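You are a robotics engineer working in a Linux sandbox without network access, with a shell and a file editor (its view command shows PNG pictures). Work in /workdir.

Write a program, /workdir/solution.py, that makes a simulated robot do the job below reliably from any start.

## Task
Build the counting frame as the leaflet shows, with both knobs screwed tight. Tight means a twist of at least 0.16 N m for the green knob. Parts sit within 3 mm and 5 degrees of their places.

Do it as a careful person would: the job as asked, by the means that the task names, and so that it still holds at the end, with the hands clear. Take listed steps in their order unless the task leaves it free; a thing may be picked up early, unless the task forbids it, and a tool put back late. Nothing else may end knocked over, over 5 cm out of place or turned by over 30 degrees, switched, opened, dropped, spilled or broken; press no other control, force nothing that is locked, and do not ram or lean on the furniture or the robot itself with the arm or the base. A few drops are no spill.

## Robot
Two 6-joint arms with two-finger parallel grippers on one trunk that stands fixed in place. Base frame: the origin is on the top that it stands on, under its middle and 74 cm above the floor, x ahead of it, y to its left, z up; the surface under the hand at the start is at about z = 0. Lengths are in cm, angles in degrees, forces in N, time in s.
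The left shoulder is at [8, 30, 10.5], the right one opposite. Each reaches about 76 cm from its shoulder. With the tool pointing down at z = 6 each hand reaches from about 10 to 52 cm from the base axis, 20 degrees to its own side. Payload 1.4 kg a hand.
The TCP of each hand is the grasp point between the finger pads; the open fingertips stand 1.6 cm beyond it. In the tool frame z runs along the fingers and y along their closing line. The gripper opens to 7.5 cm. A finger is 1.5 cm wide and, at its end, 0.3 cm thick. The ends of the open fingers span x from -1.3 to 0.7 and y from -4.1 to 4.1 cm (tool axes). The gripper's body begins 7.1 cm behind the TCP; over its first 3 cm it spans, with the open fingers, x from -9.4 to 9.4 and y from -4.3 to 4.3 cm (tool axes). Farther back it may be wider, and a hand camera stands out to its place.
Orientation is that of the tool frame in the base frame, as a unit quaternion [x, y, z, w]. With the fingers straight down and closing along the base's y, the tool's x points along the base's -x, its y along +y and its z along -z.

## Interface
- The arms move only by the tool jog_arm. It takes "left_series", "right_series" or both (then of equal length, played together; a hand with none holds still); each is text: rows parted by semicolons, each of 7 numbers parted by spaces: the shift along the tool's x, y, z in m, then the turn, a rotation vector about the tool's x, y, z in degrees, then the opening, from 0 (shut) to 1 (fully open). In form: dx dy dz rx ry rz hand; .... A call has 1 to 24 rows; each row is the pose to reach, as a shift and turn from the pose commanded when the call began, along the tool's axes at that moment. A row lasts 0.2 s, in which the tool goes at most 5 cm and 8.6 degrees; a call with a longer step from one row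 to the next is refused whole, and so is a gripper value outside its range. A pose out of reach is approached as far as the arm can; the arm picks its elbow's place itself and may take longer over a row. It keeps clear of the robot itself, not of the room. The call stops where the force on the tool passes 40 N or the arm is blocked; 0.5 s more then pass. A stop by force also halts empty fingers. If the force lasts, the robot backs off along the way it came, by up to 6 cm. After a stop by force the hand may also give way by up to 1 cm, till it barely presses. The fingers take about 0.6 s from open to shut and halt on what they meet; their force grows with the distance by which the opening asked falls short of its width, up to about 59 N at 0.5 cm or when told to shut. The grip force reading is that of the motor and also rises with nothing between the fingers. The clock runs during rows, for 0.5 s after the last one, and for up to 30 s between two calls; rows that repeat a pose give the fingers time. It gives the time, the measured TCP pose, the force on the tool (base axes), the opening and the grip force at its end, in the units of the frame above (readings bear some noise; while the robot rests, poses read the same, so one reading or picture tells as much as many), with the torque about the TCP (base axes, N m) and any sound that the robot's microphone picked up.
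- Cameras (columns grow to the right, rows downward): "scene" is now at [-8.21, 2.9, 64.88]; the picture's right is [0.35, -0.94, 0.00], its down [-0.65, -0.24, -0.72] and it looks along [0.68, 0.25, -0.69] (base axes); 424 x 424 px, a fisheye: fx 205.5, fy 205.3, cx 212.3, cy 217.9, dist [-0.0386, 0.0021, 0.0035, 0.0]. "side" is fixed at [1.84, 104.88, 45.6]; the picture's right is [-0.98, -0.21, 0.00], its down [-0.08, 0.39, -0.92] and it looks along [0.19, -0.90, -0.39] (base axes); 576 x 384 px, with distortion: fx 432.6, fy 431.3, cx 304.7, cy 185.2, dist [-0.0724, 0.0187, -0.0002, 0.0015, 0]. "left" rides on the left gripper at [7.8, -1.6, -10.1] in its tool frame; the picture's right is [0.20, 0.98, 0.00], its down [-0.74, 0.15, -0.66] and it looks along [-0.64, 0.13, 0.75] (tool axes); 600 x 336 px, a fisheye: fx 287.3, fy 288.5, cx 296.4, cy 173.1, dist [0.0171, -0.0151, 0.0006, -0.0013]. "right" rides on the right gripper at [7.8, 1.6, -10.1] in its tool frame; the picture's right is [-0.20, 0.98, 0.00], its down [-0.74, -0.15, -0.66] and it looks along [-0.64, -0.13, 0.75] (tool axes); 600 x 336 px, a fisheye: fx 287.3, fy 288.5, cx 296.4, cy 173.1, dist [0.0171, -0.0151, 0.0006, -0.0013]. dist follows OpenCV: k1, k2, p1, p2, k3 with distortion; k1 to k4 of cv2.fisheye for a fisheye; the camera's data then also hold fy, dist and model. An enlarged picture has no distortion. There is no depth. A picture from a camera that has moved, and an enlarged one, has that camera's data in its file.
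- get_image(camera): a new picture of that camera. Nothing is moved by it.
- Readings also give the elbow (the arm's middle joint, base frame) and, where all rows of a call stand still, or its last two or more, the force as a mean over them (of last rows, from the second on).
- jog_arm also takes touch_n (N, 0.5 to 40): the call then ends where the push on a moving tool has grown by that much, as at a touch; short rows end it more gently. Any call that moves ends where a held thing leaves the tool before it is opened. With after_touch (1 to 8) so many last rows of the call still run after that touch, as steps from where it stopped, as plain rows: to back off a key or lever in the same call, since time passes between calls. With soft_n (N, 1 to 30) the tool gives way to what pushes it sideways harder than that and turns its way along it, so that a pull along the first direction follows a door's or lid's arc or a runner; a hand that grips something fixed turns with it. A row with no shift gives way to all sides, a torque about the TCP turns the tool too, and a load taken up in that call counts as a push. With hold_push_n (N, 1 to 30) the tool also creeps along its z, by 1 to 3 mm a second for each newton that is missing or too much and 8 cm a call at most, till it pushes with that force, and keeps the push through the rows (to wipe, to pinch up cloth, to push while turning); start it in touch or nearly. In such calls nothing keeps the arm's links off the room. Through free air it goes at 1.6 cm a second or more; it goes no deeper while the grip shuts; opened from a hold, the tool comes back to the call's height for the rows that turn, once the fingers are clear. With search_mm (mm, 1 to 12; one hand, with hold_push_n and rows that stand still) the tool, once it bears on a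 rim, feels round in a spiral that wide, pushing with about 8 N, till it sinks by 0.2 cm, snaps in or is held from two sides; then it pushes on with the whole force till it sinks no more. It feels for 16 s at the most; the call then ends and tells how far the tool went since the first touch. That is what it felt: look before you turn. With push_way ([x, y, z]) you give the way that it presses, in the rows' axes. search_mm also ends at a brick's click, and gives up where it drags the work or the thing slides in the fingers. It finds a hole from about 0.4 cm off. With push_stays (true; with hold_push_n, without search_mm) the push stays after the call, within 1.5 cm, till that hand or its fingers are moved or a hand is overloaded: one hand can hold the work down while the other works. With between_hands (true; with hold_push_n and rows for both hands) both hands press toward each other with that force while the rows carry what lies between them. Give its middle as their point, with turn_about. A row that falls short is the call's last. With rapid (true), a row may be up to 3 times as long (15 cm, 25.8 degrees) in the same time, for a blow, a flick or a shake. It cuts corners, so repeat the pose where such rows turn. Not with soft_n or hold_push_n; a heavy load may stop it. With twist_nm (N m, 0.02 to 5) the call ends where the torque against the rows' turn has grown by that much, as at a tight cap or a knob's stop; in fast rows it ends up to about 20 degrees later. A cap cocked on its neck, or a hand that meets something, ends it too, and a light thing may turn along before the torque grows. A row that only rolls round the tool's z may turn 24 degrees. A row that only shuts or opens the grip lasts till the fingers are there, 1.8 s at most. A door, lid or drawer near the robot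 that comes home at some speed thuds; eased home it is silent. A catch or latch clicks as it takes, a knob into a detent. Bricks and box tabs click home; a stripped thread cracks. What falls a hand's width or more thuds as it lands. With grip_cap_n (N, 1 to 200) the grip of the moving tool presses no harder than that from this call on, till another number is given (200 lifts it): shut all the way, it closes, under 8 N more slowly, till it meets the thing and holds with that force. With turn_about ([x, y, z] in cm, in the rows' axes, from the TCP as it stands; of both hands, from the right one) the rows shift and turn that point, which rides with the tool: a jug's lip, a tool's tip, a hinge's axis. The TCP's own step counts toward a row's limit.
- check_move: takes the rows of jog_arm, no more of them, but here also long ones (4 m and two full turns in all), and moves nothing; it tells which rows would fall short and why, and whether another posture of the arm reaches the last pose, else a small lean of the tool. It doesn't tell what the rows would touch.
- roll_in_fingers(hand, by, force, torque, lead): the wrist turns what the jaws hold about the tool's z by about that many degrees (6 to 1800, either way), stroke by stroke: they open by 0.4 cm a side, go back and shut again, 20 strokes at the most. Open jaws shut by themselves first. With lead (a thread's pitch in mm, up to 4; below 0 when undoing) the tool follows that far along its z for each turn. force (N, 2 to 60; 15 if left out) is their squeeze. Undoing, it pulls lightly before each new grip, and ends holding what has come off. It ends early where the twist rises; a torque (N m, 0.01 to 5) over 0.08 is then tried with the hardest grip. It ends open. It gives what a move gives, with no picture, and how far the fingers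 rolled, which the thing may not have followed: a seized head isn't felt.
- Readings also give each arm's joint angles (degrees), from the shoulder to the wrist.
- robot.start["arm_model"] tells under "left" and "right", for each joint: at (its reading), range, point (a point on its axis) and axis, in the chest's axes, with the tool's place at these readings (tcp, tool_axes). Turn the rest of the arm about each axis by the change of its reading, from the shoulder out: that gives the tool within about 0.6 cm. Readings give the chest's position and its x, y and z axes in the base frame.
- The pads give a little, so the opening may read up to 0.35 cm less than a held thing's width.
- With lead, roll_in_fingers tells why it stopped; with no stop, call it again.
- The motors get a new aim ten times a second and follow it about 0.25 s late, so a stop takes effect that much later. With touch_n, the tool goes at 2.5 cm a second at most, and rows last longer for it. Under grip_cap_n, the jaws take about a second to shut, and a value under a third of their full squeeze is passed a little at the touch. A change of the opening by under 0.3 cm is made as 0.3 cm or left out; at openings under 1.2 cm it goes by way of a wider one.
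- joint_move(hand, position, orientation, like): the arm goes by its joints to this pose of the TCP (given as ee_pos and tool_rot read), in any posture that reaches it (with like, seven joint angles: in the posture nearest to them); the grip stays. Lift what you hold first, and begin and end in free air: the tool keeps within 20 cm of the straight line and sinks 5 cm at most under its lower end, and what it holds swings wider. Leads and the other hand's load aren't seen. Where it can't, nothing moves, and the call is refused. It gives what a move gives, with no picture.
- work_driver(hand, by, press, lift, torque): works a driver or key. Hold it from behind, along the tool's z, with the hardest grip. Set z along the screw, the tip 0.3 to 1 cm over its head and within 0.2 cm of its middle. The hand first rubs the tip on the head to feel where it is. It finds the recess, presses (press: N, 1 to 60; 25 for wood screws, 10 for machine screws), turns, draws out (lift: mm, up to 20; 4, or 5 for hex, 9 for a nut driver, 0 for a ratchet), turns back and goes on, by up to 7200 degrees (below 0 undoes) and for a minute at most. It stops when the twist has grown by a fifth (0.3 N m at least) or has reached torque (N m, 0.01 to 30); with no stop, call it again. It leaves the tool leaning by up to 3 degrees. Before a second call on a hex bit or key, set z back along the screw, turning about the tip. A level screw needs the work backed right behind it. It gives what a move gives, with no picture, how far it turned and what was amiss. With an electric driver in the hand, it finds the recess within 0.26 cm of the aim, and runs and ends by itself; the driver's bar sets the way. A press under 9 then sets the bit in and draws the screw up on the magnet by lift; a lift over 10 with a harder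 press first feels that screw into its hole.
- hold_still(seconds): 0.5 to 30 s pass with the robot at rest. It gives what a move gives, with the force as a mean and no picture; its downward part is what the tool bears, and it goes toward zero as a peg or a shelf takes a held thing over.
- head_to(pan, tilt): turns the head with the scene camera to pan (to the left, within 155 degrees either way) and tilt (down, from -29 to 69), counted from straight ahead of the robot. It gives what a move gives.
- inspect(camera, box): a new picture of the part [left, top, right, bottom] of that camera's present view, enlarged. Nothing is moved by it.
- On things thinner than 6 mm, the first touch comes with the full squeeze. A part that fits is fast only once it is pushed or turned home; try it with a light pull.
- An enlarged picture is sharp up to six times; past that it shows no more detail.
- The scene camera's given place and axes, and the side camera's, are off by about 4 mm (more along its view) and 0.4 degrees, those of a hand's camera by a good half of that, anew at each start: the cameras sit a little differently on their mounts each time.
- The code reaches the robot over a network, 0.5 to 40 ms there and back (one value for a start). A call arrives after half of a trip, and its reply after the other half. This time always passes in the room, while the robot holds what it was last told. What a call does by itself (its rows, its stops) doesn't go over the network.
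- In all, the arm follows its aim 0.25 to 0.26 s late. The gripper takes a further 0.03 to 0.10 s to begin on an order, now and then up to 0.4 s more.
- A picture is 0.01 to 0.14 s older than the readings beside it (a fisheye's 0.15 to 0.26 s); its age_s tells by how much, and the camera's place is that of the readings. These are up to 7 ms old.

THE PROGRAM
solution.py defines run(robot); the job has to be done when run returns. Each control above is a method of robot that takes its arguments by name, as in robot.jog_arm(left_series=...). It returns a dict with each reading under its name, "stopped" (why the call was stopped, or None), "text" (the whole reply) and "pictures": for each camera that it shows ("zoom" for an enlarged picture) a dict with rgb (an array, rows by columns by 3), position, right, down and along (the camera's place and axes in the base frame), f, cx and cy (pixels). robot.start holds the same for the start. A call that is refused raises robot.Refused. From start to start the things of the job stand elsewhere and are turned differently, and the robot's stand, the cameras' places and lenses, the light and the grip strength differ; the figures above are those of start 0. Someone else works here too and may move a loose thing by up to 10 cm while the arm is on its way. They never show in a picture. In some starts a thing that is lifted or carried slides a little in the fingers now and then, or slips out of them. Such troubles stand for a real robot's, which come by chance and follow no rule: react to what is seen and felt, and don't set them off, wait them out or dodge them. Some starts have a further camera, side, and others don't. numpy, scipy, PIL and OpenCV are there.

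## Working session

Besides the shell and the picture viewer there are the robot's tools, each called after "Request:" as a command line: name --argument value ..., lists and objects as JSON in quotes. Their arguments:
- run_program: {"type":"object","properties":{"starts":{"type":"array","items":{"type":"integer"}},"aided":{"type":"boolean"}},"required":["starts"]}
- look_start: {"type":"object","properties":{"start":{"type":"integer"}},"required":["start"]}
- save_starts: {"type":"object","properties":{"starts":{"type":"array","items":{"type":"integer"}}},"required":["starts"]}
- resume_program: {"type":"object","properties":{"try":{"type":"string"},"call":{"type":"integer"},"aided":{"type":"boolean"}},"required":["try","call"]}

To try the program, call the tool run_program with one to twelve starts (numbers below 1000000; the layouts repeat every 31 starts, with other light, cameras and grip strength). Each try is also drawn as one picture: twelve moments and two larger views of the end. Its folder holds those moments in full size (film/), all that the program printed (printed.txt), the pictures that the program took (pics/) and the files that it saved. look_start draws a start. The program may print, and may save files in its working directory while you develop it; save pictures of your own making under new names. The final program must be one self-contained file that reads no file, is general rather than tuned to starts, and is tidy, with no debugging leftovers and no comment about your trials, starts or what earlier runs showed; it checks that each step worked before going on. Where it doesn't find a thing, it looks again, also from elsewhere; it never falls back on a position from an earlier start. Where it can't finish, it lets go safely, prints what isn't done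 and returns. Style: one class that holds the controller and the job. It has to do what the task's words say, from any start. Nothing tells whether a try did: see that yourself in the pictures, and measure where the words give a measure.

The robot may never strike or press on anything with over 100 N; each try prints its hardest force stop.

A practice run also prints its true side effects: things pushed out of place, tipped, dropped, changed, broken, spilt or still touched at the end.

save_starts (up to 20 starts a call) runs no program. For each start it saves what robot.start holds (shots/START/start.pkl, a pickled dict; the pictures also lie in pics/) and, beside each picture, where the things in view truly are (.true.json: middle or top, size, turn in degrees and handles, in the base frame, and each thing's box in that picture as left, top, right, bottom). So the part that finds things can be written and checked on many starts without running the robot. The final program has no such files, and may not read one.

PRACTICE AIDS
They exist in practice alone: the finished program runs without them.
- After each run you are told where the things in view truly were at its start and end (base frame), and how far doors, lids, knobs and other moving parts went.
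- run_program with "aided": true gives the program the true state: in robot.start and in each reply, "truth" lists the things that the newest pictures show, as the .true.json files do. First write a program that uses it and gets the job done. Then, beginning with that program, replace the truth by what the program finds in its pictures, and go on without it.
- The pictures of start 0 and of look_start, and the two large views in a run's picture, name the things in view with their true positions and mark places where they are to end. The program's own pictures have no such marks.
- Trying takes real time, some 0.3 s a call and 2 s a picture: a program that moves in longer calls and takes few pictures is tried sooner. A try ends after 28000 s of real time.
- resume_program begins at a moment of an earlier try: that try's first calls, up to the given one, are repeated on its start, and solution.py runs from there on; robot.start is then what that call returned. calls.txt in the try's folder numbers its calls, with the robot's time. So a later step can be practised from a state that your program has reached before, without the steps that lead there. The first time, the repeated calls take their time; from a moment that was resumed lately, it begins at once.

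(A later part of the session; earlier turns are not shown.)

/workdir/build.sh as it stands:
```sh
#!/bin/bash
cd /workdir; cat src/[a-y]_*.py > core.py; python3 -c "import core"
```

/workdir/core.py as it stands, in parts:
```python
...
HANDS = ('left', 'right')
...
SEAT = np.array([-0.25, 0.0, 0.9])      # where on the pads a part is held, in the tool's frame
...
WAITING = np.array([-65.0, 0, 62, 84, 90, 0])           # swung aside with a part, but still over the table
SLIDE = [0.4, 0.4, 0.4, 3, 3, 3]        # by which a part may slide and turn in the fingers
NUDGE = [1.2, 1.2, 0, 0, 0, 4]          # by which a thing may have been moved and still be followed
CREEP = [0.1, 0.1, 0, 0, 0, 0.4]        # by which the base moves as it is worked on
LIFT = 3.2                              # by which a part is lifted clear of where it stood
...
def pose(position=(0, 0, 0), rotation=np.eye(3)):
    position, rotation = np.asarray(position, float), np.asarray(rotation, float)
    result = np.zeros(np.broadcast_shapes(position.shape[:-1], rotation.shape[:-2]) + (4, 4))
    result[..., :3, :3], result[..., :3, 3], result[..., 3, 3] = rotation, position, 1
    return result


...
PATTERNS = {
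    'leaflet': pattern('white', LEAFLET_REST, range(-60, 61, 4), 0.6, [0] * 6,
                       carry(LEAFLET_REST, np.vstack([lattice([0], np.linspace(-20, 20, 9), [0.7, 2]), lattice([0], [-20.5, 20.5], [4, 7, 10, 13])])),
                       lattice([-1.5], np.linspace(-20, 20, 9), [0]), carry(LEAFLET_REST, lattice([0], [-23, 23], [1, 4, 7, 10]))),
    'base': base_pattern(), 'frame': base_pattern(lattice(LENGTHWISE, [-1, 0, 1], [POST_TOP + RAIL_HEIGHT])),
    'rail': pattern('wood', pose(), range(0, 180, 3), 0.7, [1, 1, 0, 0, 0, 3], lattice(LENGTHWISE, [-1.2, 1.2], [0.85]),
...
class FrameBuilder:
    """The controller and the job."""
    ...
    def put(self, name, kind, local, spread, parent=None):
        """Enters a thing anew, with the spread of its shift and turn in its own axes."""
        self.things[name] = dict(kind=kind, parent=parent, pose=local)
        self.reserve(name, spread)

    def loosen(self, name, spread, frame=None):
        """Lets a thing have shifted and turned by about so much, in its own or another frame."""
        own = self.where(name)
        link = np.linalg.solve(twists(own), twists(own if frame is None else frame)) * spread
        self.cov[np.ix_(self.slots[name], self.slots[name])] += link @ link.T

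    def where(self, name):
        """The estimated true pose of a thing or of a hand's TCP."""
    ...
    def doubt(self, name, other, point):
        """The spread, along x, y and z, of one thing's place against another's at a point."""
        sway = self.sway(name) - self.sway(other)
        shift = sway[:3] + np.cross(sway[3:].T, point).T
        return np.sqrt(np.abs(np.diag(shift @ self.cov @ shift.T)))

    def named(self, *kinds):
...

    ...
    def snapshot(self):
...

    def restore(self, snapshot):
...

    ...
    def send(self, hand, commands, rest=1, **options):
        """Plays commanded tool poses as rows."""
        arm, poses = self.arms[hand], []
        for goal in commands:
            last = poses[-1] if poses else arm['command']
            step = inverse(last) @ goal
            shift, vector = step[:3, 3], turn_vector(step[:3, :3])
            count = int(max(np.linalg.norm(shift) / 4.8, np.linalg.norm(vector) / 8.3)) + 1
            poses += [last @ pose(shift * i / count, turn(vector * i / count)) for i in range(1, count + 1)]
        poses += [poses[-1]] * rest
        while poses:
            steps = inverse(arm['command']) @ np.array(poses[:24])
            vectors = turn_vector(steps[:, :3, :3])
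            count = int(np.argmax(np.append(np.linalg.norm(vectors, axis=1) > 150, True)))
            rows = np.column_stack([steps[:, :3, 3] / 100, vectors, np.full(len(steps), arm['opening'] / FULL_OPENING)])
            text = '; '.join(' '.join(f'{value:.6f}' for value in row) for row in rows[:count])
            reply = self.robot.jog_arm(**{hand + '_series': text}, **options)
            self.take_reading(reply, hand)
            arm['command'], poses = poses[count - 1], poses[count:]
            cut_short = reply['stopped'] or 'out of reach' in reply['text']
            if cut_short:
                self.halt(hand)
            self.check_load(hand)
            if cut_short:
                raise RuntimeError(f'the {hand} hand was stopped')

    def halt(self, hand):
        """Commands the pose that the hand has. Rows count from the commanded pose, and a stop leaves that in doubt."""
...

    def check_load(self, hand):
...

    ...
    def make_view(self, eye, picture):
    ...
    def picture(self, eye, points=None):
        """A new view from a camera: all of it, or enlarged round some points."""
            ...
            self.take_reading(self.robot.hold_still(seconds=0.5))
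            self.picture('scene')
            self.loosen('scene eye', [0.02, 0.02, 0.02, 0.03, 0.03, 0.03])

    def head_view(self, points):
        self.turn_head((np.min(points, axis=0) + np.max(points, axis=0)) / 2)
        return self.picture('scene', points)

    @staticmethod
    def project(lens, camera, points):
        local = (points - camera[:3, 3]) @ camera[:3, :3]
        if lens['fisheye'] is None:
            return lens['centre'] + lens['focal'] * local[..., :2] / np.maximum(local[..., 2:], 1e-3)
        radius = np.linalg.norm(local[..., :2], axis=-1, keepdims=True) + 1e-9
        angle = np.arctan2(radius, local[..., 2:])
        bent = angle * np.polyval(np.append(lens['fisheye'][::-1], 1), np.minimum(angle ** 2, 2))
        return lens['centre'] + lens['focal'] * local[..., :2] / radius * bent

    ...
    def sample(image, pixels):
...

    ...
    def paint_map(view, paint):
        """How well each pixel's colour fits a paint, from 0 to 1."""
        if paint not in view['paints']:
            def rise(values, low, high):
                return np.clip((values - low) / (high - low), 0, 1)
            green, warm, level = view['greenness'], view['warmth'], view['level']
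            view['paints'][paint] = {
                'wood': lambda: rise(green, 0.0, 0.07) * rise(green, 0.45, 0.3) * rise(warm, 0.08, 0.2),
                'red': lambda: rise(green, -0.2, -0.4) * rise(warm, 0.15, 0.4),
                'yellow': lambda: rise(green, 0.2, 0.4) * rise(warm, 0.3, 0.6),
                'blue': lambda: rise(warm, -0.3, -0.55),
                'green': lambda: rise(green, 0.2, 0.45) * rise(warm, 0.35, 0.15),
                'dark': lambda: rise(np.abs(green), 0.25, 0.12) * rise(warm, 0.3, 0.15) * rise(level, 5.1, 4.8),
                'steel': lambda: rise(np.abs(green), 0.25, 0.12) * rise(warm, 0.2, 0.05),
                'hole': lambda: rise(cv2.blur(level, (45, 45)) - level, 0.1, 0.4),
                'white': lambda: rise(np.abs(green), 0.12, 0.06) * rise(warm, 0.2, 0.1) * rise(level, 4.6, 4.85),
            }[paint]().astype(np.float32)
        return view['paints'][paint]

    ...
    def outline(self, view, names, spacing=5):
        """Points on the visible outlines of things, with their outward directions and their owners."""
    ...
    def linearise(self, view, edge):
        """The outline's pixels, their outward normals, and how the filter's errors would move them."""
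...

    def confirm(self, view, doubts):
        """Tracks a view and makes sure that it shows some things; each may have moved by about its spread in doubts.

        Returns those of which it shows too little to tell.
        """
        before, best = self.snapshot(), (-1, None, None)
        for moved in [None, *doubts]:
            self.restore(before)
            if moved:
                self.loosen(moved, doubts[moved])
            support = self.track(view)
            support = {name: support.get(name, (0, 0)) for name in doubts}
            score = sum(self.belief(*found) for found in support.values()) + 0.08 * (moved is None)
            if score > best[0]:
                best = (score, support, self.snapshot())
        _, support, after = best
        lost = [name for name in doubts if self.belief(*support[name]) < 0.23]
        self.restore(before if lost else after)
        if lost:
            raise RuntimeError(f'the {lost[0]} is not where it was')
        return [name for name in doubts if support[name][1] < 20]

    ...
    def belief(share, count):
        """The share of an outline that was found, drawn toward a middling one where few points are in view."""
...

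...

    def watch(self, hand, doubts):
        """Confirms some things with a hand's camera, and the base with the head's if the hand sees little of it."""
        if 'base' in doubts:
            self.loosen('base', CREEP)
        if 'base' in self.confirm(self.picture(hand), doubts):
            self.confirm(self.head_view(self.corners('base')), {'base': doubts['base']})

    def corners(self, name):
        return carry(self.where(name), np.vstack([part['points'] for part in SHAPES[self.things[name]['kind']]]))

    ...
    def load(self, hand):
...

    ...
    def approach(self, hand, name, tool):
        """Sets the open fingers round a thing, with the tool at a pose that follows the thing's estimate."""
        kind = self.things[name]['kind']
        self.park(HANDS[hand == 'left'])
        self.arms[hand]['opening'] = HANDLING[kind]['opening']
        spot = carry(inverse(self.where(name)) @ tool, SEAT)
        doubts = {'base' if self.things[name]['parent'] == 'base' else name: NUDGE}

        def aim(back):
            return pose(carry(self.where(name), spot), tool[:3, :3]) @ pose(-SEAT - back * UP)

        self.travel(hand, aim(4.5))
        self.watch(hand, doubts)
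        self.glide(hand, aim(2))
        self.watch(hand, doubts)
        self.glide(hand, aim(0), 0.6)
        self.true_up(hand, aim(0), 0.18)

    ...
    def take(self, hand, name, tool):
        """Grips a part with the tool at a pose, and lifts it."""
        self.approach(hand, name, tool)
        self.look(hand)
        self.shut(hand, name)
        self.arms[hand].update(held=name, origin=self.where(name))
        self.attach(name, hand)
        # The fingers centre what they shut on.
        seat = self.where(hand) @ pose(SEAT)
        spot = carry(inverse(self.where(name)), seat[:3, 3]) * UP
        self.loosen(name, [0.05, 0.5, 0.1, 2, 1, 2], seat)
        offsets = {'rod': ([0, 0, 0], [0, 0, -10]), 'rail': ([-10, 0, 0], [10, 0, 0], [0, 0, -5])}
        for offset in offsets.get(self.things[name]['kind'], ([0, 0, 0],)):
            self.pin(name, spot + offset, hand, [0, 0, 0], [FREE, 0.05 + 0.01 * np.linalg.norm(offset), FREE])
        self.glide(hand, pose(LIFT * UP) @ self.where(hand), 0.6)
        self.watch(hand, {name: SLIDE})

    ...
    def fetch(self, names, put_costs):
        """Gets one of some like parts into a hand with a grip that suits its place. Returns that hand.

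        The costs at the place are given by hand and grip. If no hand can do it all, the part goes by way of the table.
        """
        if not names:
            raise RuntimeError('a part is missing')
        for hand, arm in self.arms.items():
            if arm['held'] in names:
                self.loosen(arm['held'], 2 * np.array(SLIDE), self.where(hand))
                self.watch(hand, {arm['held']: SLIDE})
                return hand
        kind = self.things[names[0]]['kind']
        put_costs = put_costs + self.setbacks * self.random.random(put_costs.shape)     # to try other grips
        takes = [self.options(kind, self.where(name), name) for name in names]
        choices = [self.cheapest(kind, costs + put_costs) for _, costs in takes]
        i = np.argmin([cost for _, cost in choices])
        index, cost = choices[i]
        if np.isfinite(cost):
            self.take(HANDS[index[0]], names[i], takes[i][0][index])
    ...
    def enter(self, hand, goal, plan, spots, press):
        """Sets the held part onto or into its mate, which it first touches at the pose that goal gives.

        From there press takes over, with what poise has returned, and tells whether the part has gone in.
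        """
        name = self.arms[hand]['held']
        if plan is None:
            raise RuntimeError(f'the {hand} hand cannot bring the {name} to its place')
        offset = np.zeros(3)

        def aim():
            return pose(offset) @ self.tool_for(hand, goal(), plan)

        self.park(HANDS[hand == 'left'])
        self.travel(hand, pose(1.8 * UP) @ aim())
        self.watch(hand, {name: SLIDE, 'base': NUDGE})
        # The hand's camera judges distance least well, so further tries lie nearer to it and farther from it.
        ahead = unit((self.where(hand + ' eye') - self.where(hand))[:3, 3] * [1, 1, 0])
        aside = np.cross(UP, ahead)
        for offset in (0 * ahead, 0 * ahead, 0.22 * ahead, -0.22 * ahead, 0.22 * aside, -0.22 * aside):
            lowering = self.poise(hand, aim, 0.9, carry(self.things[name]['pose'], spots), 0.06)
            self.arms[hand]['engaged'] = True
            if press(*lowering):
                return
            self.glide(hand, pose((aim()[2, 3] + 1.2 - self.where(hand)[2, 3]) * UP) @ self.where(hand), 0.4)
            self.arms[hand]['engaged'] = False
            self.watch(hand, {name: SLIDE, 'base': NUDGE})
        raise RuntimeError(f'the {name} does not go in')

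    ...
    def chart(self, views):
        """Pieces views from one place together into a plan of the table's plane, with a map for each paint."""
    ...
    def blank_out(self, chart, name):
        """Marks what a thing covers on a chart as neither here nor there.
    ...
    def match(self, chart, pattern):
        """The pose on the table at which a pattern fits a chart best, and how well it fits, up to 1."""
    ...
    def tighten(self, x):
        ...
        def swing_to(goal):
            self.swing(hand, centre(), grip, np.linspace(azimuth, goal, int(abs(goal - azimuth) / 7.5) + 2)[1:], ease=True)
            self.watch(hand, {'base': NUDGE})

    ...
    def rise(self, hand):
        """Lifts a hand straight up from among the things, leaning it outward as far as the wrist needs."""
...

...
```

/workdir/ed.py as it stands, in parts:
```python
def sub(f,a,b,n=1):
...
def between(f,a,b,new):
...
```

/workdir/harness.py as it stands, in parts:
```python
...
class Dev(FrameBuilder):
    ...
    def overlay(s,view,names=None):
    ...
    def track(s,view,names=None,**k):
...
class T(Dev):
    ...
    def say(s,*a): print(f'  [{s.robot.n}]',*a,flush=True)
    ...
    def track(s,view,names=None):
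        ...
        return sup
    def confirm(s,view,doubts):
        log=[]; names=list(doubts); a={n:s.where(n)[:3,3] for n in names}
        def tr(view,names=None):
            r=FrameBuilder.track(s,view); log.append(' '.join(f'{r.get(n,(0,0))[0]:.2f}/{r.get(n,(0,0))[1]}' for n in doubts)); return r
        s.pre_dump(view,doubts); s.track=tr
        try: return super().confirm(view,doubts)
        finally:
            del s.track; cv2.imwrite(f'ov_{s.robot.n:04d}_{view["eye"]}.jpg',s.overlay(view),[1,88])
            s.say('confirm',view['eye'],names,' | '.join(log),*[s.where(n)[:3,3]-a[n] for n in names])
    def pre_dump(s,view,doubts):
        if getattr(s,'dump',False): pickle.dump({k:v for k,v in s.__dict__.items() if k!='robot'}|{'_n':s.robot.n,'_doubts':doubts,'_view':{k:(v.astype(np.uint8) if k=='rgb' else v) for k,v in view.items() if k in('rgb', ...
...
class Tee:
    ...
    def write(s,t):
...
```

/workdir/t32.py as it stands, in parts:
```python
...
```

```bash
cd /workdir; grep -n -B6 -A8 "out of reach" runs/035_start12/log.txt | cut -c1-330 | head -60; grep -n -B5 -A4 "out of reach" runs/035_start14/log.txt | cut -c1-330 | head -40
```

```text
645-  [802] swing 10 0 None [-79. -91.] M [-0.02, 0.02, 0.11] F [-3.6, 1.0, 7.5] z 18.74 true [28.5, 6.5, 18.7] yaw -95.0 tilt 0 | est-true [-0.28 -0.23  0.04] lean 0.0 true [21.6, 13.4, 9.3] yaw -45.0 tilt 0 
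646-  [803] swing 10 0 None [ -96. -101.] M [-0.03, -0.1, 0.08] F [-3.6, 0.7, 6.2] z 18.74 true [28.5, 6.5, 18.7] yaw -105.0 tilt 0 | est-true [-0.28 -0.23  0.04] lean 0.0 true [21.6, 13.4, 9.3] yaw -45.0 tilt 0 
647-  [807] confirm left ['base'] 0.59/27 | 0.60/27 [0.07 0.04 0.  ]
648-  [809] swing 10 0 None [ 7. -5.] M [0.02, -0.15, 0.14] F [1.3, -3.4, 10.3] z 18.71 true [28.5, 6.5, 18.7] yaw -123.0 tilt 0 | est-true [-0.22 -0.2   0.01] lean 0.0 true [21.6, 13.4, 9.3] yaw -45.0 tilt 0 
649-  [810] swing 10 0 None [-11. -23.] M [0.01, -0.17, 0.27] F [0.4, -2.9, 11.1] z 18.71 true [28.5, 6.5, 18.7] yaw -140.0 tilt 0 | est-true [-0.22 -0.2   0.01] lean 0.0 true [21.6, 13.4, 9.3] yaw -45.0 tilt 0 
650-  [811] swing 10 0 None [-27. -32.] M [-0.03, -0.08, 0.36] F [-0.2, -2.2, 10.6] z 18.71 true [28.5, 6.5, 18.7] yaw -147.0 tilt 0 | est-true [-0.22 -0.2   0.01] lean 0.0 true [21.6, 13.4, 9.3] yaw -45.0 tilt 0 
651:  [813] !! None ["left hand out of reach, approached as far as the arm can: row 1 (row 1: the arm can't take that pose from this posture; short by 0.0 cm and 3.0 degrees)"]
652-Setback: the left hand was stopped.
653-  [815] glide [0.11 0.14 0.2 ] rot [-0.1 -0.2  0.4] F [2.5, 0.8, -3.7]
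654-  [817] travel left  [-140.   14.   61.   83.   90.    1.] 4.0
655-  [825] see scene f891 base:0.64/299 [0.12 0.09 0.  ] knob 2:0.72/24 [ 0.06  0.03 -0.01]
656-  [825] see scene f206 base:0.38/68 [ 0.01  0.01 -0.  ] knob 2:0.65/11 [0.01 0.01 0.  ]
657-  [825] see scene f399 
658-  [825] see scene f453 base:0.63/152 [0. 0. 0.] knob 2:0.88/12 [ 0.  0. -0.]
659-  [825] see scene f448 base:0.64/63 [0. 0. 0.]
647-  [803] swing 10 0 None [89. 77.] M [0.18, -0.13, 0.09] F [1.7, -4.7, 0.5] z 18.74 true [11.9, 18.2, 18.7] yaw -95.0 tilt 1 | est-true [0.04 0.43 0.04] lean 0.0 true [21.6, 19.0, 9.3] yaw -176.0 tilt 1 
648-  [804] swing 10 0 None [71. 59.] M [0.14, -0.07, 0.19] F [0.6, -7.5, 5.9] z 18.74 true [11.8, 18.4, 18.7] yaw -108.0 tilt 0 | est-true [0.14 0.23 0.04] lean 0.0 true [21.6, 19.1, 9.3] yaw -176.0 tilt 0 
649-  [805] swing 10 0 None [55. 50.] M [0.04, 0.0, 0.17] F [1.5, -5.0, 6.3] z 18.74 true [11.8, 18.4, 18.7] yaw -116.0 tilt 0 | est-true [0.14 0.23 0.04] lean 0.0 true [21.6, 19.1, 9.3] yaw -176.0 tilt 0 
650-  [806] swing 10 0 None [46. 41.] M [0.06, 0.01, 0.3] F [2.4, -6.4, 6.4] z 18.74 true [11.8, 18.4, 18.7] yaw -124.0 tilt 0 | est-true [0.14 0.23 0.04] lean 0.0 true [21.6, 19.1, 9.3] yaw -176.0 tilt 0 
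651-  [807] swing 10 0 None [35. 35.] M [0.05, 0.03, 0.33] F [4.1, -8.3, 4.9] z 18.74 true [11.8, 18.4, 18.7] yaw -129.0 tilt 0 | est-true [0.14 0.23 0.04] lean 0.0 true [21.6, 19.1, 9.3] yaw -176.0 tilt 0 
652:  [809] !! None ["right hand out of reach, approached as far as the arm can: row 1 (row 1: the arm can't take that pose from this posture; short by 0.0 cm and 3.0 degrees)"]
653-Setback: the right hand was stopped.
654-  [811] glide [-0.14 -0.11  0.67] rot [0.7 0.5 0.2] F [-0.6, 5.7, 2.2]
655-  [814] travel right  [-140.   14.   61.   82.   91.   -2.] 5.5
656-  [825] see scene f670 base:0.61/177 [-0.11 -0.04  0.  ] knob 2:0.67/22 [-0.11 -0.   -0.01]
```

```bash
cd /workdir; cat > /tmp/e.py <<'E'
import pickle
for run,ns in (('035_start12',range(809,816)),('035_start14',range(806,812))):
    log=pickle.load(open(f'runs/{run}/log.pkl','rb'))
    for n,name,k,r in log:
        if n in ns:
            h='left' if '12' in run else 'right'
            print(n,name,{a:(b[:200] if isinstance(b,str) else b) for a,b in k.items()}); print('    ',r[h+'_joint angles'],r[h+'_torque'],r[h+'_gripper_width'],r['t'],r['stopped'])
s=pickle.load(open('shots/12/start.pkl','rb')) if __import__('os').path.exists('shots/12/start.pkl') else None
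print(s['arm_model']['left']['range'])
E
PYTHONPATH=. python3 /tmp/e.py
```

```text
809 jog_arm {'left_series': '0.012425 0.003510 0.006405 1.776987 3.232370 5.207068 0.000000; 0.024850 0.007021 0.012810 3.553974 6.464740 10.414137 0.000000; 0.026670 0.011043 0.013877 6.612867 6.834506 15.669572 0.000000; 0.0282'}
     [53.2, -2.4, 0.0, 93.3, 66.9, 115.5, 44.4] [0.02, -0.15, 0.14] 2.69 1389.4 None
810 jog_arm {'left_series': '0.000370 -0.001031 0.000546 2.385111 0.082007 3.804126 0.000000; 0.000741 -0.002063 0.001092 4.770222 0.164014 7.608253 0.000000; 0.002938 0.000686 0.002048 7.734478 0.511938 12.747246 0.000000; 0.004'}
     [50.0, -6.9, 0.0, 98.6, 59.3, 105.9, 25.1] [0.01, -0.17, 0.27] 2.69 1391.0 None
811 jog_arm {'left_series': '0.000347 -0.002056 0.000437 3.884159 0.102086 5.741078 0.000000; 0.001669 0.000790 0.000885 5.432311 0.323546 8.317137 0.000000; 0.001876 0.002089 0.000963 4.759116 0.365225 7.358676 0.000000'}
     [48.0, -8.5, 0.0, 100.3, 56.9, 100.2, 16.2] [-0.03, -0.08, 0.36] 2.69 1392.1 None
812 jog_arm {'left_series': '-0.023859 -0.002866 -0.013314 1.076921 -5.967694 -0.694242 0.000000; -0.047718 -0.005732 -0.026629 2.153841 -11.935388 -1.388483 0.000000; -0.047767 -0.005314 -0.026602 1.971119 -11.956786 -1.669921 0'}
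     [47.8, -8.6, 0.0, 100.2, 56.6, 99.3, 15.6] [-0.01, -0.11, 0.27] 2.69 1393.2 None
813 jog_arm {'left_series': '0.000000 -0.000000 0.000000 -0.000000 0.000000 0.000000 0.613333'}
     [47.9, -8.6, 0.0, 100.3, 56.6, 99.6, 15.6] [-0.03, 0.02, 0.01] 4.59 1394.6 None
814 joint_move {'hand': 'left', 'position': [28.44, 7.51, 19.23], 'orientation': [0.245, 0.927, -0.076, 0.274], 'like': [47.9, -8.6, 0.0, 100.3, 56.6, 99.6, 15.6]}
     [47.9, -8.6, 0.0, 100.3, 56.6, 99.6, 15.6] [0.03, -0.01, -0.03] 4.59 1395.3 None
815 jog_arm {'left_series': '-0.001418 -0.000504 -0.018341 0.122956 -0.430072 -0.615884 0.613333; -0.001548 0.002094 -0.025616 -0.673684 -0.648137 -0.615648 0.613333; -0.001024 0.002406 -0.033051 -0.683404 -0.636841 -0.612302 0.6'}
     [48.8, -10.7, 0.0, 95.8, 63.2, 100.4, 16.7] [-0.03, 0.0, -0.07] 4.59 1396.8 None
806 jog_arm {'right_series': '0.000464 -0.002759 -0.001402 4.423490 0.020316 5.007361 0.000000; -0.002452 0.001493 -0.002221 6.193596 -0.235926 7.613728 0.000000; -0.004239 0.004159 -0.001797 5.281381 -0.464605 6.968564 0.000000'}
     [89.2, 29.3, 0.0, 56.7, 64.7, 120.2, 37.0] [0.06, 0.01, 0.3] 2.62 1398.0 None
807 jog_arm {'right_series': '-0.000812 -0.000950 -0.001754 4.810537 -0.071208 5.808667 0.000000; -0.002768 0.003309 -0.001336 3.442408 -0.240901 4.812286 0.000000'}
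     [90.0, 33.4, 0.0, 49.8, 71.4, 123.6, 43.6] [0.05, 0.03, 0.33] 2.62 1398.9 None
808 jog_arm {'right_series': '-0.024881 -0.001922 -0.020632 -2.500545 -5.319893 3.653859 0.000000; -0.049762 -0.003845 -0.041264 -5.001090 -10.639786 7.307717 0.000000; -0.048962 -0.004245 -0.041235 -4.965469 -10.457975 6.925841 0'}
     [89.9, 33.1, 0.0, 49.8, 71.2, 123.8, 44.2] [-0.1, 0.07, 0.18] 2.62 1400.0 None
809 jog_arm {'right_series': '0.000000 0.000000 -0.000000 0.000000 -0.000000 -0.000000 0.613333'}
     [89.9, 33.2, 0.0, 49.7, 71.3, 123.9, 44.1] [0.04, 0.0, 0.02] 4.62 1401.3 None
810 joint_move {'hand': 'right', 'position': [12.85, 17.14, 19.58], 'orientation': [-0.302, 0.884, 0.085, 0.345], 'like': [89.9, 33.2, 0.0, 49.7, 71.3, 123.9, 44.1]}
     [89.8, 33.2, 0.0, 49.6, 71.3, 123.9, 44.1] [0.0, 0.0, 0.01] 4.62 1402.0 None
811 jog_arm {'right_series': '-0.009996 -0.006419 -0.025584 -0.686941 -1.408629 1.573405 0.613333; -0.009660 -0.007224 -0.032933 -0.678634 -1.407071 1.556465 0.613333; -0.009322 -0.008050 -0.040278 -0.669276 -1.405060 1.538134 0.6'}
     [92.0, 32.6, 0.0, 43.4, 78.7, 124.4, 46.5] [-0.04, 0.06, 0.06] 4.62 1403.6 None
[[-148.0, 173.0], [-88.0, 118.0], [0.0, 0.0], [2.0, 175.0], [-88.0, 88.0], [2.0, 178.0], [-118.0, 118.0]]
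```

```bash
cd /workdir; cat > /tmp/e.py <<'E'
import re,glob,numpy as np,os
for d in sorted(glob.glob('runs/0[23]*')):
    f=d+'/log.txt' if os.path.exists(d+'/log.txt') else d+'/printed.txt'
    if not os.path.exists(f): continue
    for l in open(f):
        if 'confirm' in l and "['base']" not in l:
            m=re.findall(r'\[\s*(-?[\d.]+)\s+(-?[\d.]+)\s+(-?[\d.]+)\s*\]',l)
            if m and np.linalg.norm(np.array(m[0],float))>0.4: print(d[5:],l.strip()[:170])
E
python3 /tmp/e.py | grep -v 035_start13 | head -60
```

```text
022_start0 [741] confirm ['knob 1', 'base'] 0.53/28 0.46/14 | 0.64/27 0.46/14 | 0.56/29 0.44/15 [-0.35  0.24  0.01] [0.14 0.05 0.  ]
026_start0 [35] confirm ['rail', 'base'] 0.13/72 0.83/15 | 0.48/70 0.83/15 | 0.12/72 0.87/15 [-0.7   0.36 -1.02] [-0.24  0.16  0.  ]
026_start0 [131] confirm ['knob 2', 'base'] 0.54/34 0.72/64 | 0.57/35 0.72/64 | 0.54/34 0.73/65 [-0.08  0.27 -0.85] [ 0.2  -0.15 -0.  ]
028_start10 [35] confirm right ['rod 1', 'base'] 0.32/23 0.71/114 | 0.41/34 0.70/114 | 0.32/23 0.70/113 [ 0.03 -0.41 -0.19] [ 0.02  0.04 -0.  ]
028_start10 [148] confirm left ['red 2', 'base'] 0.72/31 0.58/76 | 0.76/30 0.59/76 | 0.72/31 0.59/76 [ 0.35 -0.   -0.26] [-0.02 -0.04  0.  ]
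028_start3 [21] confirm right ['rod 1'] 0.85/55 | 0.86/54 [0.42 0.12 0.02]
028_start3 [31] confirm right ['rod 1', 'base'] 0.77/47 0.67/78 | 0.77/50 0.67/78 | 0.77/47 0.67/78 [ 1.21 -0.28  0.13] [-0.03  0.05  0.  ]
028_start3 [124] confirm left ['red 1', 'base'] 0.61/30 0.57/109 | 0.63/29 0.57/109 | 0.61/30 0.57/109 [-0.3   0.18 -0.33] [0.04 0.02 0.  ]
029_start1 [83] confirm right ['rod 3'] 0.08/72 | 0.73/57 [-1.12  0.36  0.02]
029_start17 [57] confirm right ['rod 1', 'base'] 0.39/51 0.52/76 | 0.41/54 0.52/75 | 0.38/52 0.52/75 [-0.45 -0.51 -0.41] [0.05 0.08 0.  ]
029_start28 [549] confirm right ['rail', 'base'] 0.19/100 0.00/0 | 0.65/96 0.00/0 | 0.19/100 0.00/0 [ 0.27  0.1  -0.31] [-0.  0. -0.]
029_start28 [602] confirm right ['rail', 'base'] 0.19/113 0.00/0 | 0.66/89 0.00/0 | 0.19/113 0.00/0 [-0.69 -0.31  0.03] [ 0. -0.  0.]
029_start28 [619] confirm right ['rail', 'base'] 0.16/96 0.00/0 | 0.43/139 0.00/0 | 0.16/96 0.00/0 [0.64 0.05 0.23] [-0. -0.  0.]
029_start28 [665] confirm right ['rail', 'base'] 0.15/138 0.00/0 | 0.41/114 0.00/0 | 0.15/138 0.00/0 [-0.25  0.18 -0.64] [ 0. -0.  0.]
029_start28 [721] confirm right ['rail'] 0.16/141 | 0.26/175 [ 0.15 -0.51 -0.33]
029_start4 [55] confirm left ['rod 1', 'base'] 0.63/48 0.79/166 | 0.62/49 0.79/167 | 0.63/48 0.79/167 [-0.16 -0.76 -0.21] [-0.02  0.16 -0.  ]
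030_start28 [643] confirm right ['rail'] 0.22/167 | 0.72/166 [ 0.09 -0.14 -0.52]
030_start6 [25] confirm right ['rod 2'] 0.50/50 | 0.55/51 [ 0.4  -0.02 -0.04]
030_start6 [35] confirm right ['rod 2', 'base'] 0.49/52 0.60/267 | 0.55/51 0.60/267 | 0.50/51 0.60/267 [-0.03 -0.32 -0.98] [-0.03  0.12 -0.  ]
030_start6 [74] confirm left ['rod 1', 'base'] 0.33/52 0.65/122 | 0.35/52 0.66/122 | 0.33/52 0.66/120 [ 0.14 -0.37  0.26] [ 0.11  0.17 -0.  ]
030_start6 [105] confirm left ['rod 3'] 0.42/49 | 0.71/57 [-0.35  0.45  0.15]
030_start6 [107] confirm left ['rod 3', 'base'] 0.30/48 0.73/74 | 0.29/39 0.73/74 | 0.29/48 0.74/74 [-0.28 -0.29  0.13] [-0.1 -0.1 -0. ]
030_start6 [458] confirm right ['knob 1', 'base'] 0.44/28 0.66/75 | 0.57/31 0.66/75 | 0.44/28 0.67/75 [-0.45 -0.11  0.23] [0.01 0.03 0.  ]
035_start12 [36] confirm right ['rod 3', 'base'] 0.50/49 0.66/216 | 0.57/50 0.66/215 | 0.51/49 0.66/216 [ 0.66 -0.48 -0.43] [-0.02  0.04 -0.  ]
035_start12 [80] confirm right ['rod 2', 'base'] 0.40/51 0.67/207 | 0.52/51 0.67/207 | 0.40/51 0.67/207 [ 0.42 -0.11 -0.38] [-0.04  0.    0.  ]
035_start14 [35] confirm left ['rod 2', 'base'] 0.43/49 0.63/95 | 0.43/49 0.63/95 | 0.43/49 0.63/95 [-0.46 -0.26  0.05] [0.13 0.15 0.  ]
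035_start14 [70] confirm right ['rod 1', 'base'] 0.50/46 0.56/169 | 0.59/47 0.56/169 | 0.50/46 0.56/169 [-0.4  -0.02  0.37] [-0.02 -0.06  0.  ]
035_start15 [27] confirm right ['rod 1'] 0.73/67 | 0.82/66 [ 1.02 -0.13  0.02]
035_start15 [32] confirm right ['rod 1'] 0.81/53 | 0.85/56 [-0.42  0.04 -0.14]
035_start15 [35] confirm right ['rod 1', 'base'] 0.38/53 0.66/174 | 0.45/51 0.66/174 | 0.37/53 0.38/159 [ 0.1  -1.56 -0.38] [-0.17 -0.    0.  ]
035_start15 [132] confirm left ['red 1', 'base'] 0.68/33 0.64/91 | 0.71/32 0.64/91 | 0.70/33 0.64/91 [0.28 0.38 0.09] [-0.02 -0.03 -0.  ]
```

```bash
cd /workdir; ls runs | wc -l; for d in runs/*; do n=$(ls $d | grep -c '^tr_'); [ $n -gt 0 ] && echo -n "$d:$n "; done; echo; df -h /workdir | tail -1; cat > t42.py <<'E'
from t32 import *
import os
for run in sorted(glob.glob('runs/0[23]*')):
    fs=sorted(glob.glob(run+'/tr_*.pkl'))
    if len(fs)<30: continue
    st={}
    for f in fs[2::max(1,len(fs)//14)]:
        b,v=load(f)
        try: b.track(v)
        except Exception as e: continue
        e=b.outline(v,b.named('base','rod','rail')); m=e['paints']=='wood'
        if m.sum()<20: continue
        e={k:x[m] for k,x in e.items()}
        px,nr,_=b.linearise(v,e)
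        g=b.sample(v['greenness'],(px-3*nr)[None])[0]; w=b.sample(v['warmth'],(px-3*nr)[None])[0]
        st.setdefault(v['eye'],[]).append(np.c_[g,w])
    print(run[5:],' | '.join(f"{k[0]} g{np.percentile(np.vstack(x)[:,0],[15,50,85])} w-g{np.percentile(np.diff(np.vstack(x))[:,0],[10,25,50])}" for k,x in sorted(st.items())))
E
python3 t42.py
```

```text
59
runs/022_start0:268 runs/028_start1:1 runs/028_start10:278 runs/028_start28:1 runs/028_start3:235 runs/029_start1:194 runs/029_start17:210 runs/029_start28:276 runs/029_start4:195 runs/030_start28:330 runs/030_start6:202 runs/032_start12:27 runs/033_start12:13 runs/035_start12:269 runs/035_start13:130 runs/035_start14:266 runs/035_start15:251 
/dev/vda        252G  6.8G   75G   9% /
022_start0 l g[0.06 0.09 0.12] w-g[0.09 0.13 0.17] | r g[0.05 0.09 0.11] w-g[0.18 0.19 0.26] | s g[0.07 0.09 0.12] w-g[0.21 0.22 0.26]
028_start10 l g[0.08 0.11 0.14] w-g[0.15 0.19 0.22] | r g[0.07 0.09 0.12] w-g[0.11 0.13 0.16] | s g[0.07 0.1  0.13] w-g[0.2  0.27 0.32]
028_start3 l g[0.1  0.13 0.15] w-g[0.2  0.27 0.31] | r g[0.05 0.09 0.13] w-g[0.26 0.31 0.36] | s g[0.09 0.12 0.14] w-g[0.21 0.28 0.34]
029_start1 l g[0.11 0.13 0.15] w-g[0.24 0.26 0.29] | r g[0.06 0.1  0.12] w-g[0.21 0.26 0.31] | s g[0.08 0.1  0.12] w-g[0.25 0.28 0.31]
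029_start17 l g[0.09 0.13 0.15] w-g[0.34 0.38 0.42] | r g[0.05 0.09 0.11] w-g[0.28 0.32 0.39] | s g[0.03 0.06 0.1 ] w-g[0.33 0.39 0.43]
029_start28 l g[0.11 0.14 0.16] w-g[0.27 0.29 0.32] | r g[0.03 0.09 0.11] w-g[-0.08  0.18  0.24] | s g[0.05 0.08 0.11] w-g[0.31 0.32 0.34]
029_start4 l g[0.09 0.13 0.15] w-g[0.21 0.24 0.28] | s g[0.07 0.1  0.12] w-g[0.21 0.23 0.26]
030_start28 l g[0.11 0.14 0.16] w-g[0.27 0.29 0.33] | r g[0.07 0.09 0.11] w-g[0.19 0.2  0.23] | s g[0.05 0.08 0.12] w-g[0.3  0.32 0.34]
030_start6 l g[0.08 0.1  0.13] w-g[0.09 0.19 0.27] | r g[-0.06 -0.01  0.04] w-g[0.11 0.25 0.39] | s g[0.07 0.1  0.14] w-g[0.08 0.22 0.26]
035_start12 l g[0.1  0.13 0.14] w-g[0.03 0.08 0.15] | r g[0.   0.08 0.13] w-g[0.06 0.17 0.25] | s g[0.06 0.1  0.12] w-g[0.17 0.22 0.26]
035_start13 r g[0.07 0.1  0.13] w-g[0.39 0.41 0.44] | s g[0.06 0.1  0.12] w-g[0.35 0.37 0.41]
035_start14 l g[0.1  0.14 0.18] w-g[0.28 0.34 0.41] | r g[0.03 0.09 0.11] w-g[0.25 0.34 0.39] | s g[0.06 0.09 0.12] w-g[0.25 0.28 0.31]
035_start15 l g[0.09 0.12 0.14] w-g[0.18 0.21 0.28] | r g[0.06 0.12 0.17] w-g[0.12 0.17 0.23] | s g[0.07 0.09 0.12] w-g[0.18 0.21 0.25]
```

```bash
cd /workdir; cp core.py core_e.py; cat > /tmp/e.py <<'E'
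from ed import *
sub('a',"SLIDE = [0.4, 0.4, 0.4, 3, 3, 3]        # by which a part may slide and turn in the fingers\nNUDGE = [1.2, 1.2, 0, 0, 0, 4]          # by which a thing may have been moved and still be followed\n",
"SLIDE = np.array([0.4, 0.03, 0.4, 0.5, 4, 0.5])     # by which a part may slide and turn between the pads\nNUDGE = np.array([1.2, 1.2, 0, 0, 0, 4])            # by which a thing may have been pushed and still be followed\n")
sub('d',"""rise(green, 0.0, 0.07) * rise(green, 0.45, 0.3) * rise(warm, 0.08, 0.2),""","""rise(green, 0.0, 0.07) * rise(green, 0.38, 0.24) * rise(warm - green, -0.02, 0.08),""")
between('d','    def confirm(self','    @staticmethod\n    def belief','''    def explain(self, views, names, scales):
        """Tracks some views under each guess at which of some things has moved, and how far, and keeps the best guess.

        Returns the thing that has moved, if any, and the support for each.
        """
        before, best = self.snapshot(), (-1,)
        for moved, scale in [(None, 0), *product(names, scales)]:
            self.restore(before)
            if moved and self.things[moved]['parent'] in HANDS:
                self.loosen(moved, scale * SLIDE, self.where(self.things[moved]['parent']) @ pose(SEAT))
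            elif moved:
                self.loosen(moved, scale ** 0.5 * NUDGE)
            supports, pooled = [self.track(view) for view in views], {}
            for name in names:
                shares, counts = np.minimum([support.get(name, (0, 0)) for support in supports], 60).T
                pooled[name] = shares @ counts / max(counts.sum(), 1), counts.sum()
            score = sum(self.belief(*found) for found in pooled.values()) - 0.07 * scale ** 0.5
            if score > best[0]:
                best = (score, moved, pooled, self.snapshot())
        self.restore(best[3])
        return best[1:3]

''')
between('d','    def watch(self','    def corners','''    def watch(self, hand, *names):
        """Makes sure of some things with a hand's camera, and with the head's too where that leaves a doubt."""
        if 'base' in names:
            self.loosen('base', CREEP)
        view, before = self.picture(hand), self.snapshot()
        moved, support = self.explain([view], names, [1])
        doubtful = [name for name in names if name == moved or support[name][0] < 0.3 or support[name][1] < 20]
        if doubtful:
            self.restore(before)
            views = [self.head_view(np.vstack([self.corners(name) for name in doubtful])), view]
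            before = self.snapshot()
            support = self.explain(views, names, [1, 3])[1]
            for name in names:
                if self.belief(*support[name]) < 0.23 and self.things[name]['parent'] not in HANDS:
                    self.restore(before)
                    raise RuntimeError(f'the {name} is not where it was')

''')
import re
for f in ('f_handle','h_job'):
    p=f'src/{f}.py'; s=open(p).read()
    s=s.replace("{name: SLIDE, 'base': NUDGE}","name, 'base'").replace("{name: SLIDE}","name").replace("{'base': NUDGE}","'base'")
    open(p,'w').write(s)
sub('f',"doubts = {'base' if self.things[name]['parent'] == 'base' else name: NUDGE}","mark = 'base' if self.things[name]['parent'] == 'base' else name")
s=open('src/f_handle.py').read().replace("self.watch(hand, doubts)","self.watch(hand, mark)"); open('src/f_handle.py','w').write(s)
sub('f',"""                self.loosen(arm['held'], 2 * np.array(SLIDE), self.where(hand))
                self.watch(hand, {arm['held']: SLIDE})
""","")
sub('c',"""            cut_short = reply['stopped'] or 'out of reach' in reply['text']
            if cut_short:
                self.halt(hand)
            self.check_load(hand)
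            if cut_short:
""","""            cut_short = reply['stopped'] or 'out of reach' in reply['text']
            if cut_short:
                self.halt(hand)
            self.check_load(hand)
            if reply['stopped'] or cut_short and poses:
""")
between('harness.py','    def confirm(s,view,doubts):','    def pre_dump','''    def explain(s,views,names,scales):
        log=[]; a={n:s.where(n)[:3,3] for n in names}
        def tr(view,_=None):
            r=FrameBuilder.track(s,view); log.append(' '.join(f'{r.get(n,(0,0))[0]:.2f}/{r.get(n,(0,0))[1]}' for n in names)); return r
        s.pre_dump(views[0],names); s.track=tr; r=None
        try: r=super().explain(views,names,scales); return r
        finally:
            del s.track; view=views[0]; cv2.imwrite(f'ov_{s.robot.n:04d}_{view["eye"]}.jpg',s.overlay(view),[1,88]); k=len(views)
            s.say('confirm',view['eye'],names,' | '.join(' + '.join(log[i:i+k]) for i in range(0,len(log),k)),*[s.where(n)[:3,3]-a[n] for n in names],'MOVED '+r[0] if r and r[0] else '')
''')
E
PYTHONPATH=. python3 /tmp/e.py && ./build.sh; grep -n "SLIDE\|NUDGE\|watch(" core.py; cat t41.py; cat ed.py
```

```text
30:SLIDE = np.array([0.4, 0.03, 0.4, 0.5, 4, 0.5])     # by which a part may slide and turn between the pads
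31:NUDGE = np.array([1.2, 1.2, 0, 0, 0, 4])            # by which a thing may have been pushed and still be followed
916:                self.loosen(moved, scale * SLIDE, self.where(self.things[moved]['parent']) @ pose(SEAT))
918:                self.loosen(moved, scale ** 0.5 * NUDGE)
939:    def watch(self, hand, *names):
1223:        self.watch(hand, mark)
1225:        self.watch(hand, mark)
1250:        self.watch(hand, name)
1283:        self.watch(hand, name)
1341:        self.watch(hand, name, 'base')
1352:            self.watch(hand, name, 'base')
1619:            self.watch(hand, name, 'base')
1670:            self.watch(hand, 'base')
"""pattern matches on the last survey of a run"""
from harness import *
import glob
from PIL import Image
class R:
    Refused=Exception
def pic(f):
    d=json.load(open(f[:-3]+'json')); d['rgb']=np.array(Image.open(f).convert('RGB')); return d
def last_survey(run):
    fs=sorted(glob.glob(f'runs/{run}/pics/*.png'),key=lambda f:int(os.path.basename(f).split('_')[0]))
    i=max(i for i,f in enumerate(fs) if f.endswith('scene.png') and len(fs)>i+6 and all(g.endswith('zoom.png') for g in fs[i+1:i+7]))
    return fs[i:i+7]
if __name__=='__main__':
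  for run in sys.argv[1:]:
    r=R(); r.start=pickle.load(open(f'shots/{run.split("start")[1]}/start.pkl','rb')); b=FrameBuilder(r)
    views=[b.make_view('scene',pic(f)) for f in last_survey(run)]; b.head=views[0]['given']; c=b.chart(views)
    b.find_one(c,'leaflet'); b.blank_out(c,'leaflet')
    print(run,[(k,round(m[0],2),m[1][:2,3],round(heading(m[1][:3,0]))) for k in('base','frame') for m in [b.match(c,PATTERNS[k])]])
def sub(f,a,b,n=1):
    f='/workdir/'+(f if '.' in f else [x for x in __import__('glob').glob('src/*.py') if x.startswith('src/'+f)][0])
    s=open(f).read(); assert s.count(a)>=1,(f,a); assert n==0 or s.count(a)==1,('many',f,a); open(f,'w').write(s.replace(a,b))
def between(f,a,b,new):
    f='/workdir/'+(f if '.' in f else [x for x in __import__('glob').glob('src/*.py') if x.startswith('src/'+f)][0])
    s=open(f).read(); i=s.index(a); j=s.index(b,i) if b else len(s); open(f,'w').write(s[:i]+new+s[j:])
```

```bash
cd /workdir; cat > /tmp/e.py <<'E'
from ed import *
sub('d',"""'wood': lambda: rise(green, 0.0, 0.07) * rise(green, 0.38, 0.24) * rise(warm - green, -0.02, 0.08),""","""'wood': lambda: rise(green, 0.0, 0.07) * rise(green, 0.38, 0.24) * rise(warm - np.maximum(green, 0.1), -0.02, 0.09),""")
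E
PYTHONPATH=. python3 /tmp/e.py && ./build.sh; cat > t43.py <<'E'
import sys,glob,os,json,pickle,importlib,numpy as np
from PIL import Image
class R: Refused=Exception
def pic(f):
    d=json.load(open(f[:-3]+'json')); d['rgb']=np.array(Image.open(f).convert('RGB')); return d
def first_survey(run):
    fs=sorted(glob.glob(f'{run}/pics/*.png'),key=lambda f:int(os.path.basename(f).split('_')[0]))
    i=min(i for i,f in enumerate(fs) if f.endswith('scene.png') and len(fs)>i+6 and all(g.endswith('zoom.png') for g in fs[i+1:i+7]))
    return fs[i:i+7]
for run in sorted(glob.glob('runs/02[89]*')+glob.glob('runs/03[015]*')):
  try: fs=first_survey(run)
  except Exception: continue
  for m in ('core_e','core'):
    C=importlib.import_module(m)
    r=R(); r.start=pickle.load(open(f'shots/{run.split("start")[1]}/start.pkl','rb')); b=C.FrameBuilder(r)
    views=[b.make_view('scene',pic(f)) for f in fs]; b.head=views[0]['given']; c=b.chart(views); out=[]
    for k in ('leaflet','base','rail','rod','rod','rod','rod'):
        fit,fr=b.match(c,C.PATTERNS[k]); out.append(f'{k} {fit:.2f}'); n=k if k!='rod' else f'rod {len(out)}'
        b.put(n,k,fr,[0]*6); b.blank_out(c,n)
    print(run[5:],m,*out)
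E
python3 t43.py
```

```text
028_start10 core_e leaflet 0.98 base 0.95 rail 1.00 rod 1.00 rod 1.00 rod 0.99 rod 0.64
028_start10 core leaflet 0.98 base 0.95 rail 1.00 rod 1.00 rod 1.00 rod 0.99 rod 0.64
028_start3 core_e leaflet 0.99 base 0.94 rail 0.88 rod 0.98 rod 0.97 rod 0.99 rod 0.62
028_start3 core leaflet 0.99 base 0.94 rail 0.88 rod 0.98 rod 0.97 rod 0.99 rod 0.62
029_start1 core_e leaflet 0.94 base 0.94 rail 0.94 rod 1.00 rod 0.98 rod 1.00 rod 0.44
029_start1 core leaflet 0.94 base 0.94 rail 0.94 rod 1.00 rod 0.98 rod 1.00 rod 0.44
029_start17 core_e leaflet 0.98 base 0.94 rail 0.98 rod 0.99 rod 0.97 rod 0.97 rod 0.62
029_start17 core leaflet 0.98 base 0.94 rail 0.98 rod 0.99 rod 0.97 rod 0.97 rod 0.62
029_start28 core_e leaflet 0.96 base 0.93 rail 1.00 rod 1.00 rod 0.92 rod 0.79 rod 0.59
029_start28 core leaflet 0.96 base 0.93 rail 1.00 rod 1.00 rod 0.92 rod 0.79 rod 0.59
029_start4 core_e leaflet 1.00 base 0.98 rail 0.90 rod 0.99 rod 0.99 rod 0.99 rod 0.51
029_start4 core leaflet 1.00 base 0.98 rail 0.90 rod 0.99 rod 0.99 rod 0.99 rod 0.51
030_start28 core_e leaflet 0.96 base 0.93 rail 1.00 rod 1.00 rod 0.92 rod 0.79 rod 0.58
030_start28 core leaflet 0.96 base 0.93 rail 1.00 rod 1.00 rod 0.92 rod 0.79 rod 0.59
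030_start6 core_e leaflet 0.98 base 0.94 rail 0.88 rod 1.00 rod 1.00 rod 0.95 rod 0.65
030_start6 core leaflet 0.98 base 0.94 rail 0.88 rod 1.00 rod 1.00 rod 0.96 rod 0.65
031_start12 core_e leaflet 1.00 base 0.93 rail 0.92 rod 1.00 rod 1.00 rod 1.00 rod 0.66
031_start12 core leaflet 1.00 base 0.93 rail 0.92 rod 1.00 rod 1.00 rod 1.00 rod 0.61
031_start9 core_e leaflet 0.98 base 0.91 rail 0.94 rod 1.00 rod 1.00 rod 0.99 rod 0.63
031_start9 core leaflet 0.98 base 0.91 rail 0.94 rod 1.00 rod 1.00 rod 0.99 rod 0.63
035_start12 core_e leaflet 0.97 base 0.95 rail 0.92 rod 1.00 rod 1.00 rod 1.00 rod 0.64
035_start12 core leaflet 0.97 base 0.95 rail 0.92 rod 1.00 rod 1.00 rod 1.00 rod 0.64
035_start13 core_e leaflet 0.97 base 0.94 rail 1.00 rod 1.00 rod 1.00 rod 1.00 rod 0.62
035_start13 core leaflet 0.97 base 0.94 rail 1.00 rod 1.00 rod 1.00 rod 1.00 rod 0.62
035_start14 core_e leaflet 0.98 base 0.91 rail 0.94 rod 1.00 rod 1.00 rod 1.00 rod 0.63
035_start14 core leaflet 0.98 base 0.91 rail 0.94 rod 1.00 rod 1.00 rod 1.00 rod 0.64
035_start15 core_e leaflet 0.96 base 0.95 rail 1.00 rod 1.00 rod 1.00 rod 0.99 rod 0.63
035_start15 core leaflet 0.96 base 0.95 rail 0.93 rod 1.00 rod 1.00 rod 1.00 rod 0.65
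```

```bash
cd /workdir; cat solution.py
```

```text
import sys; sys.path.insert(0,'/workdir')
from harness import *
def run(robot):
    go(robot,dump=True)
```

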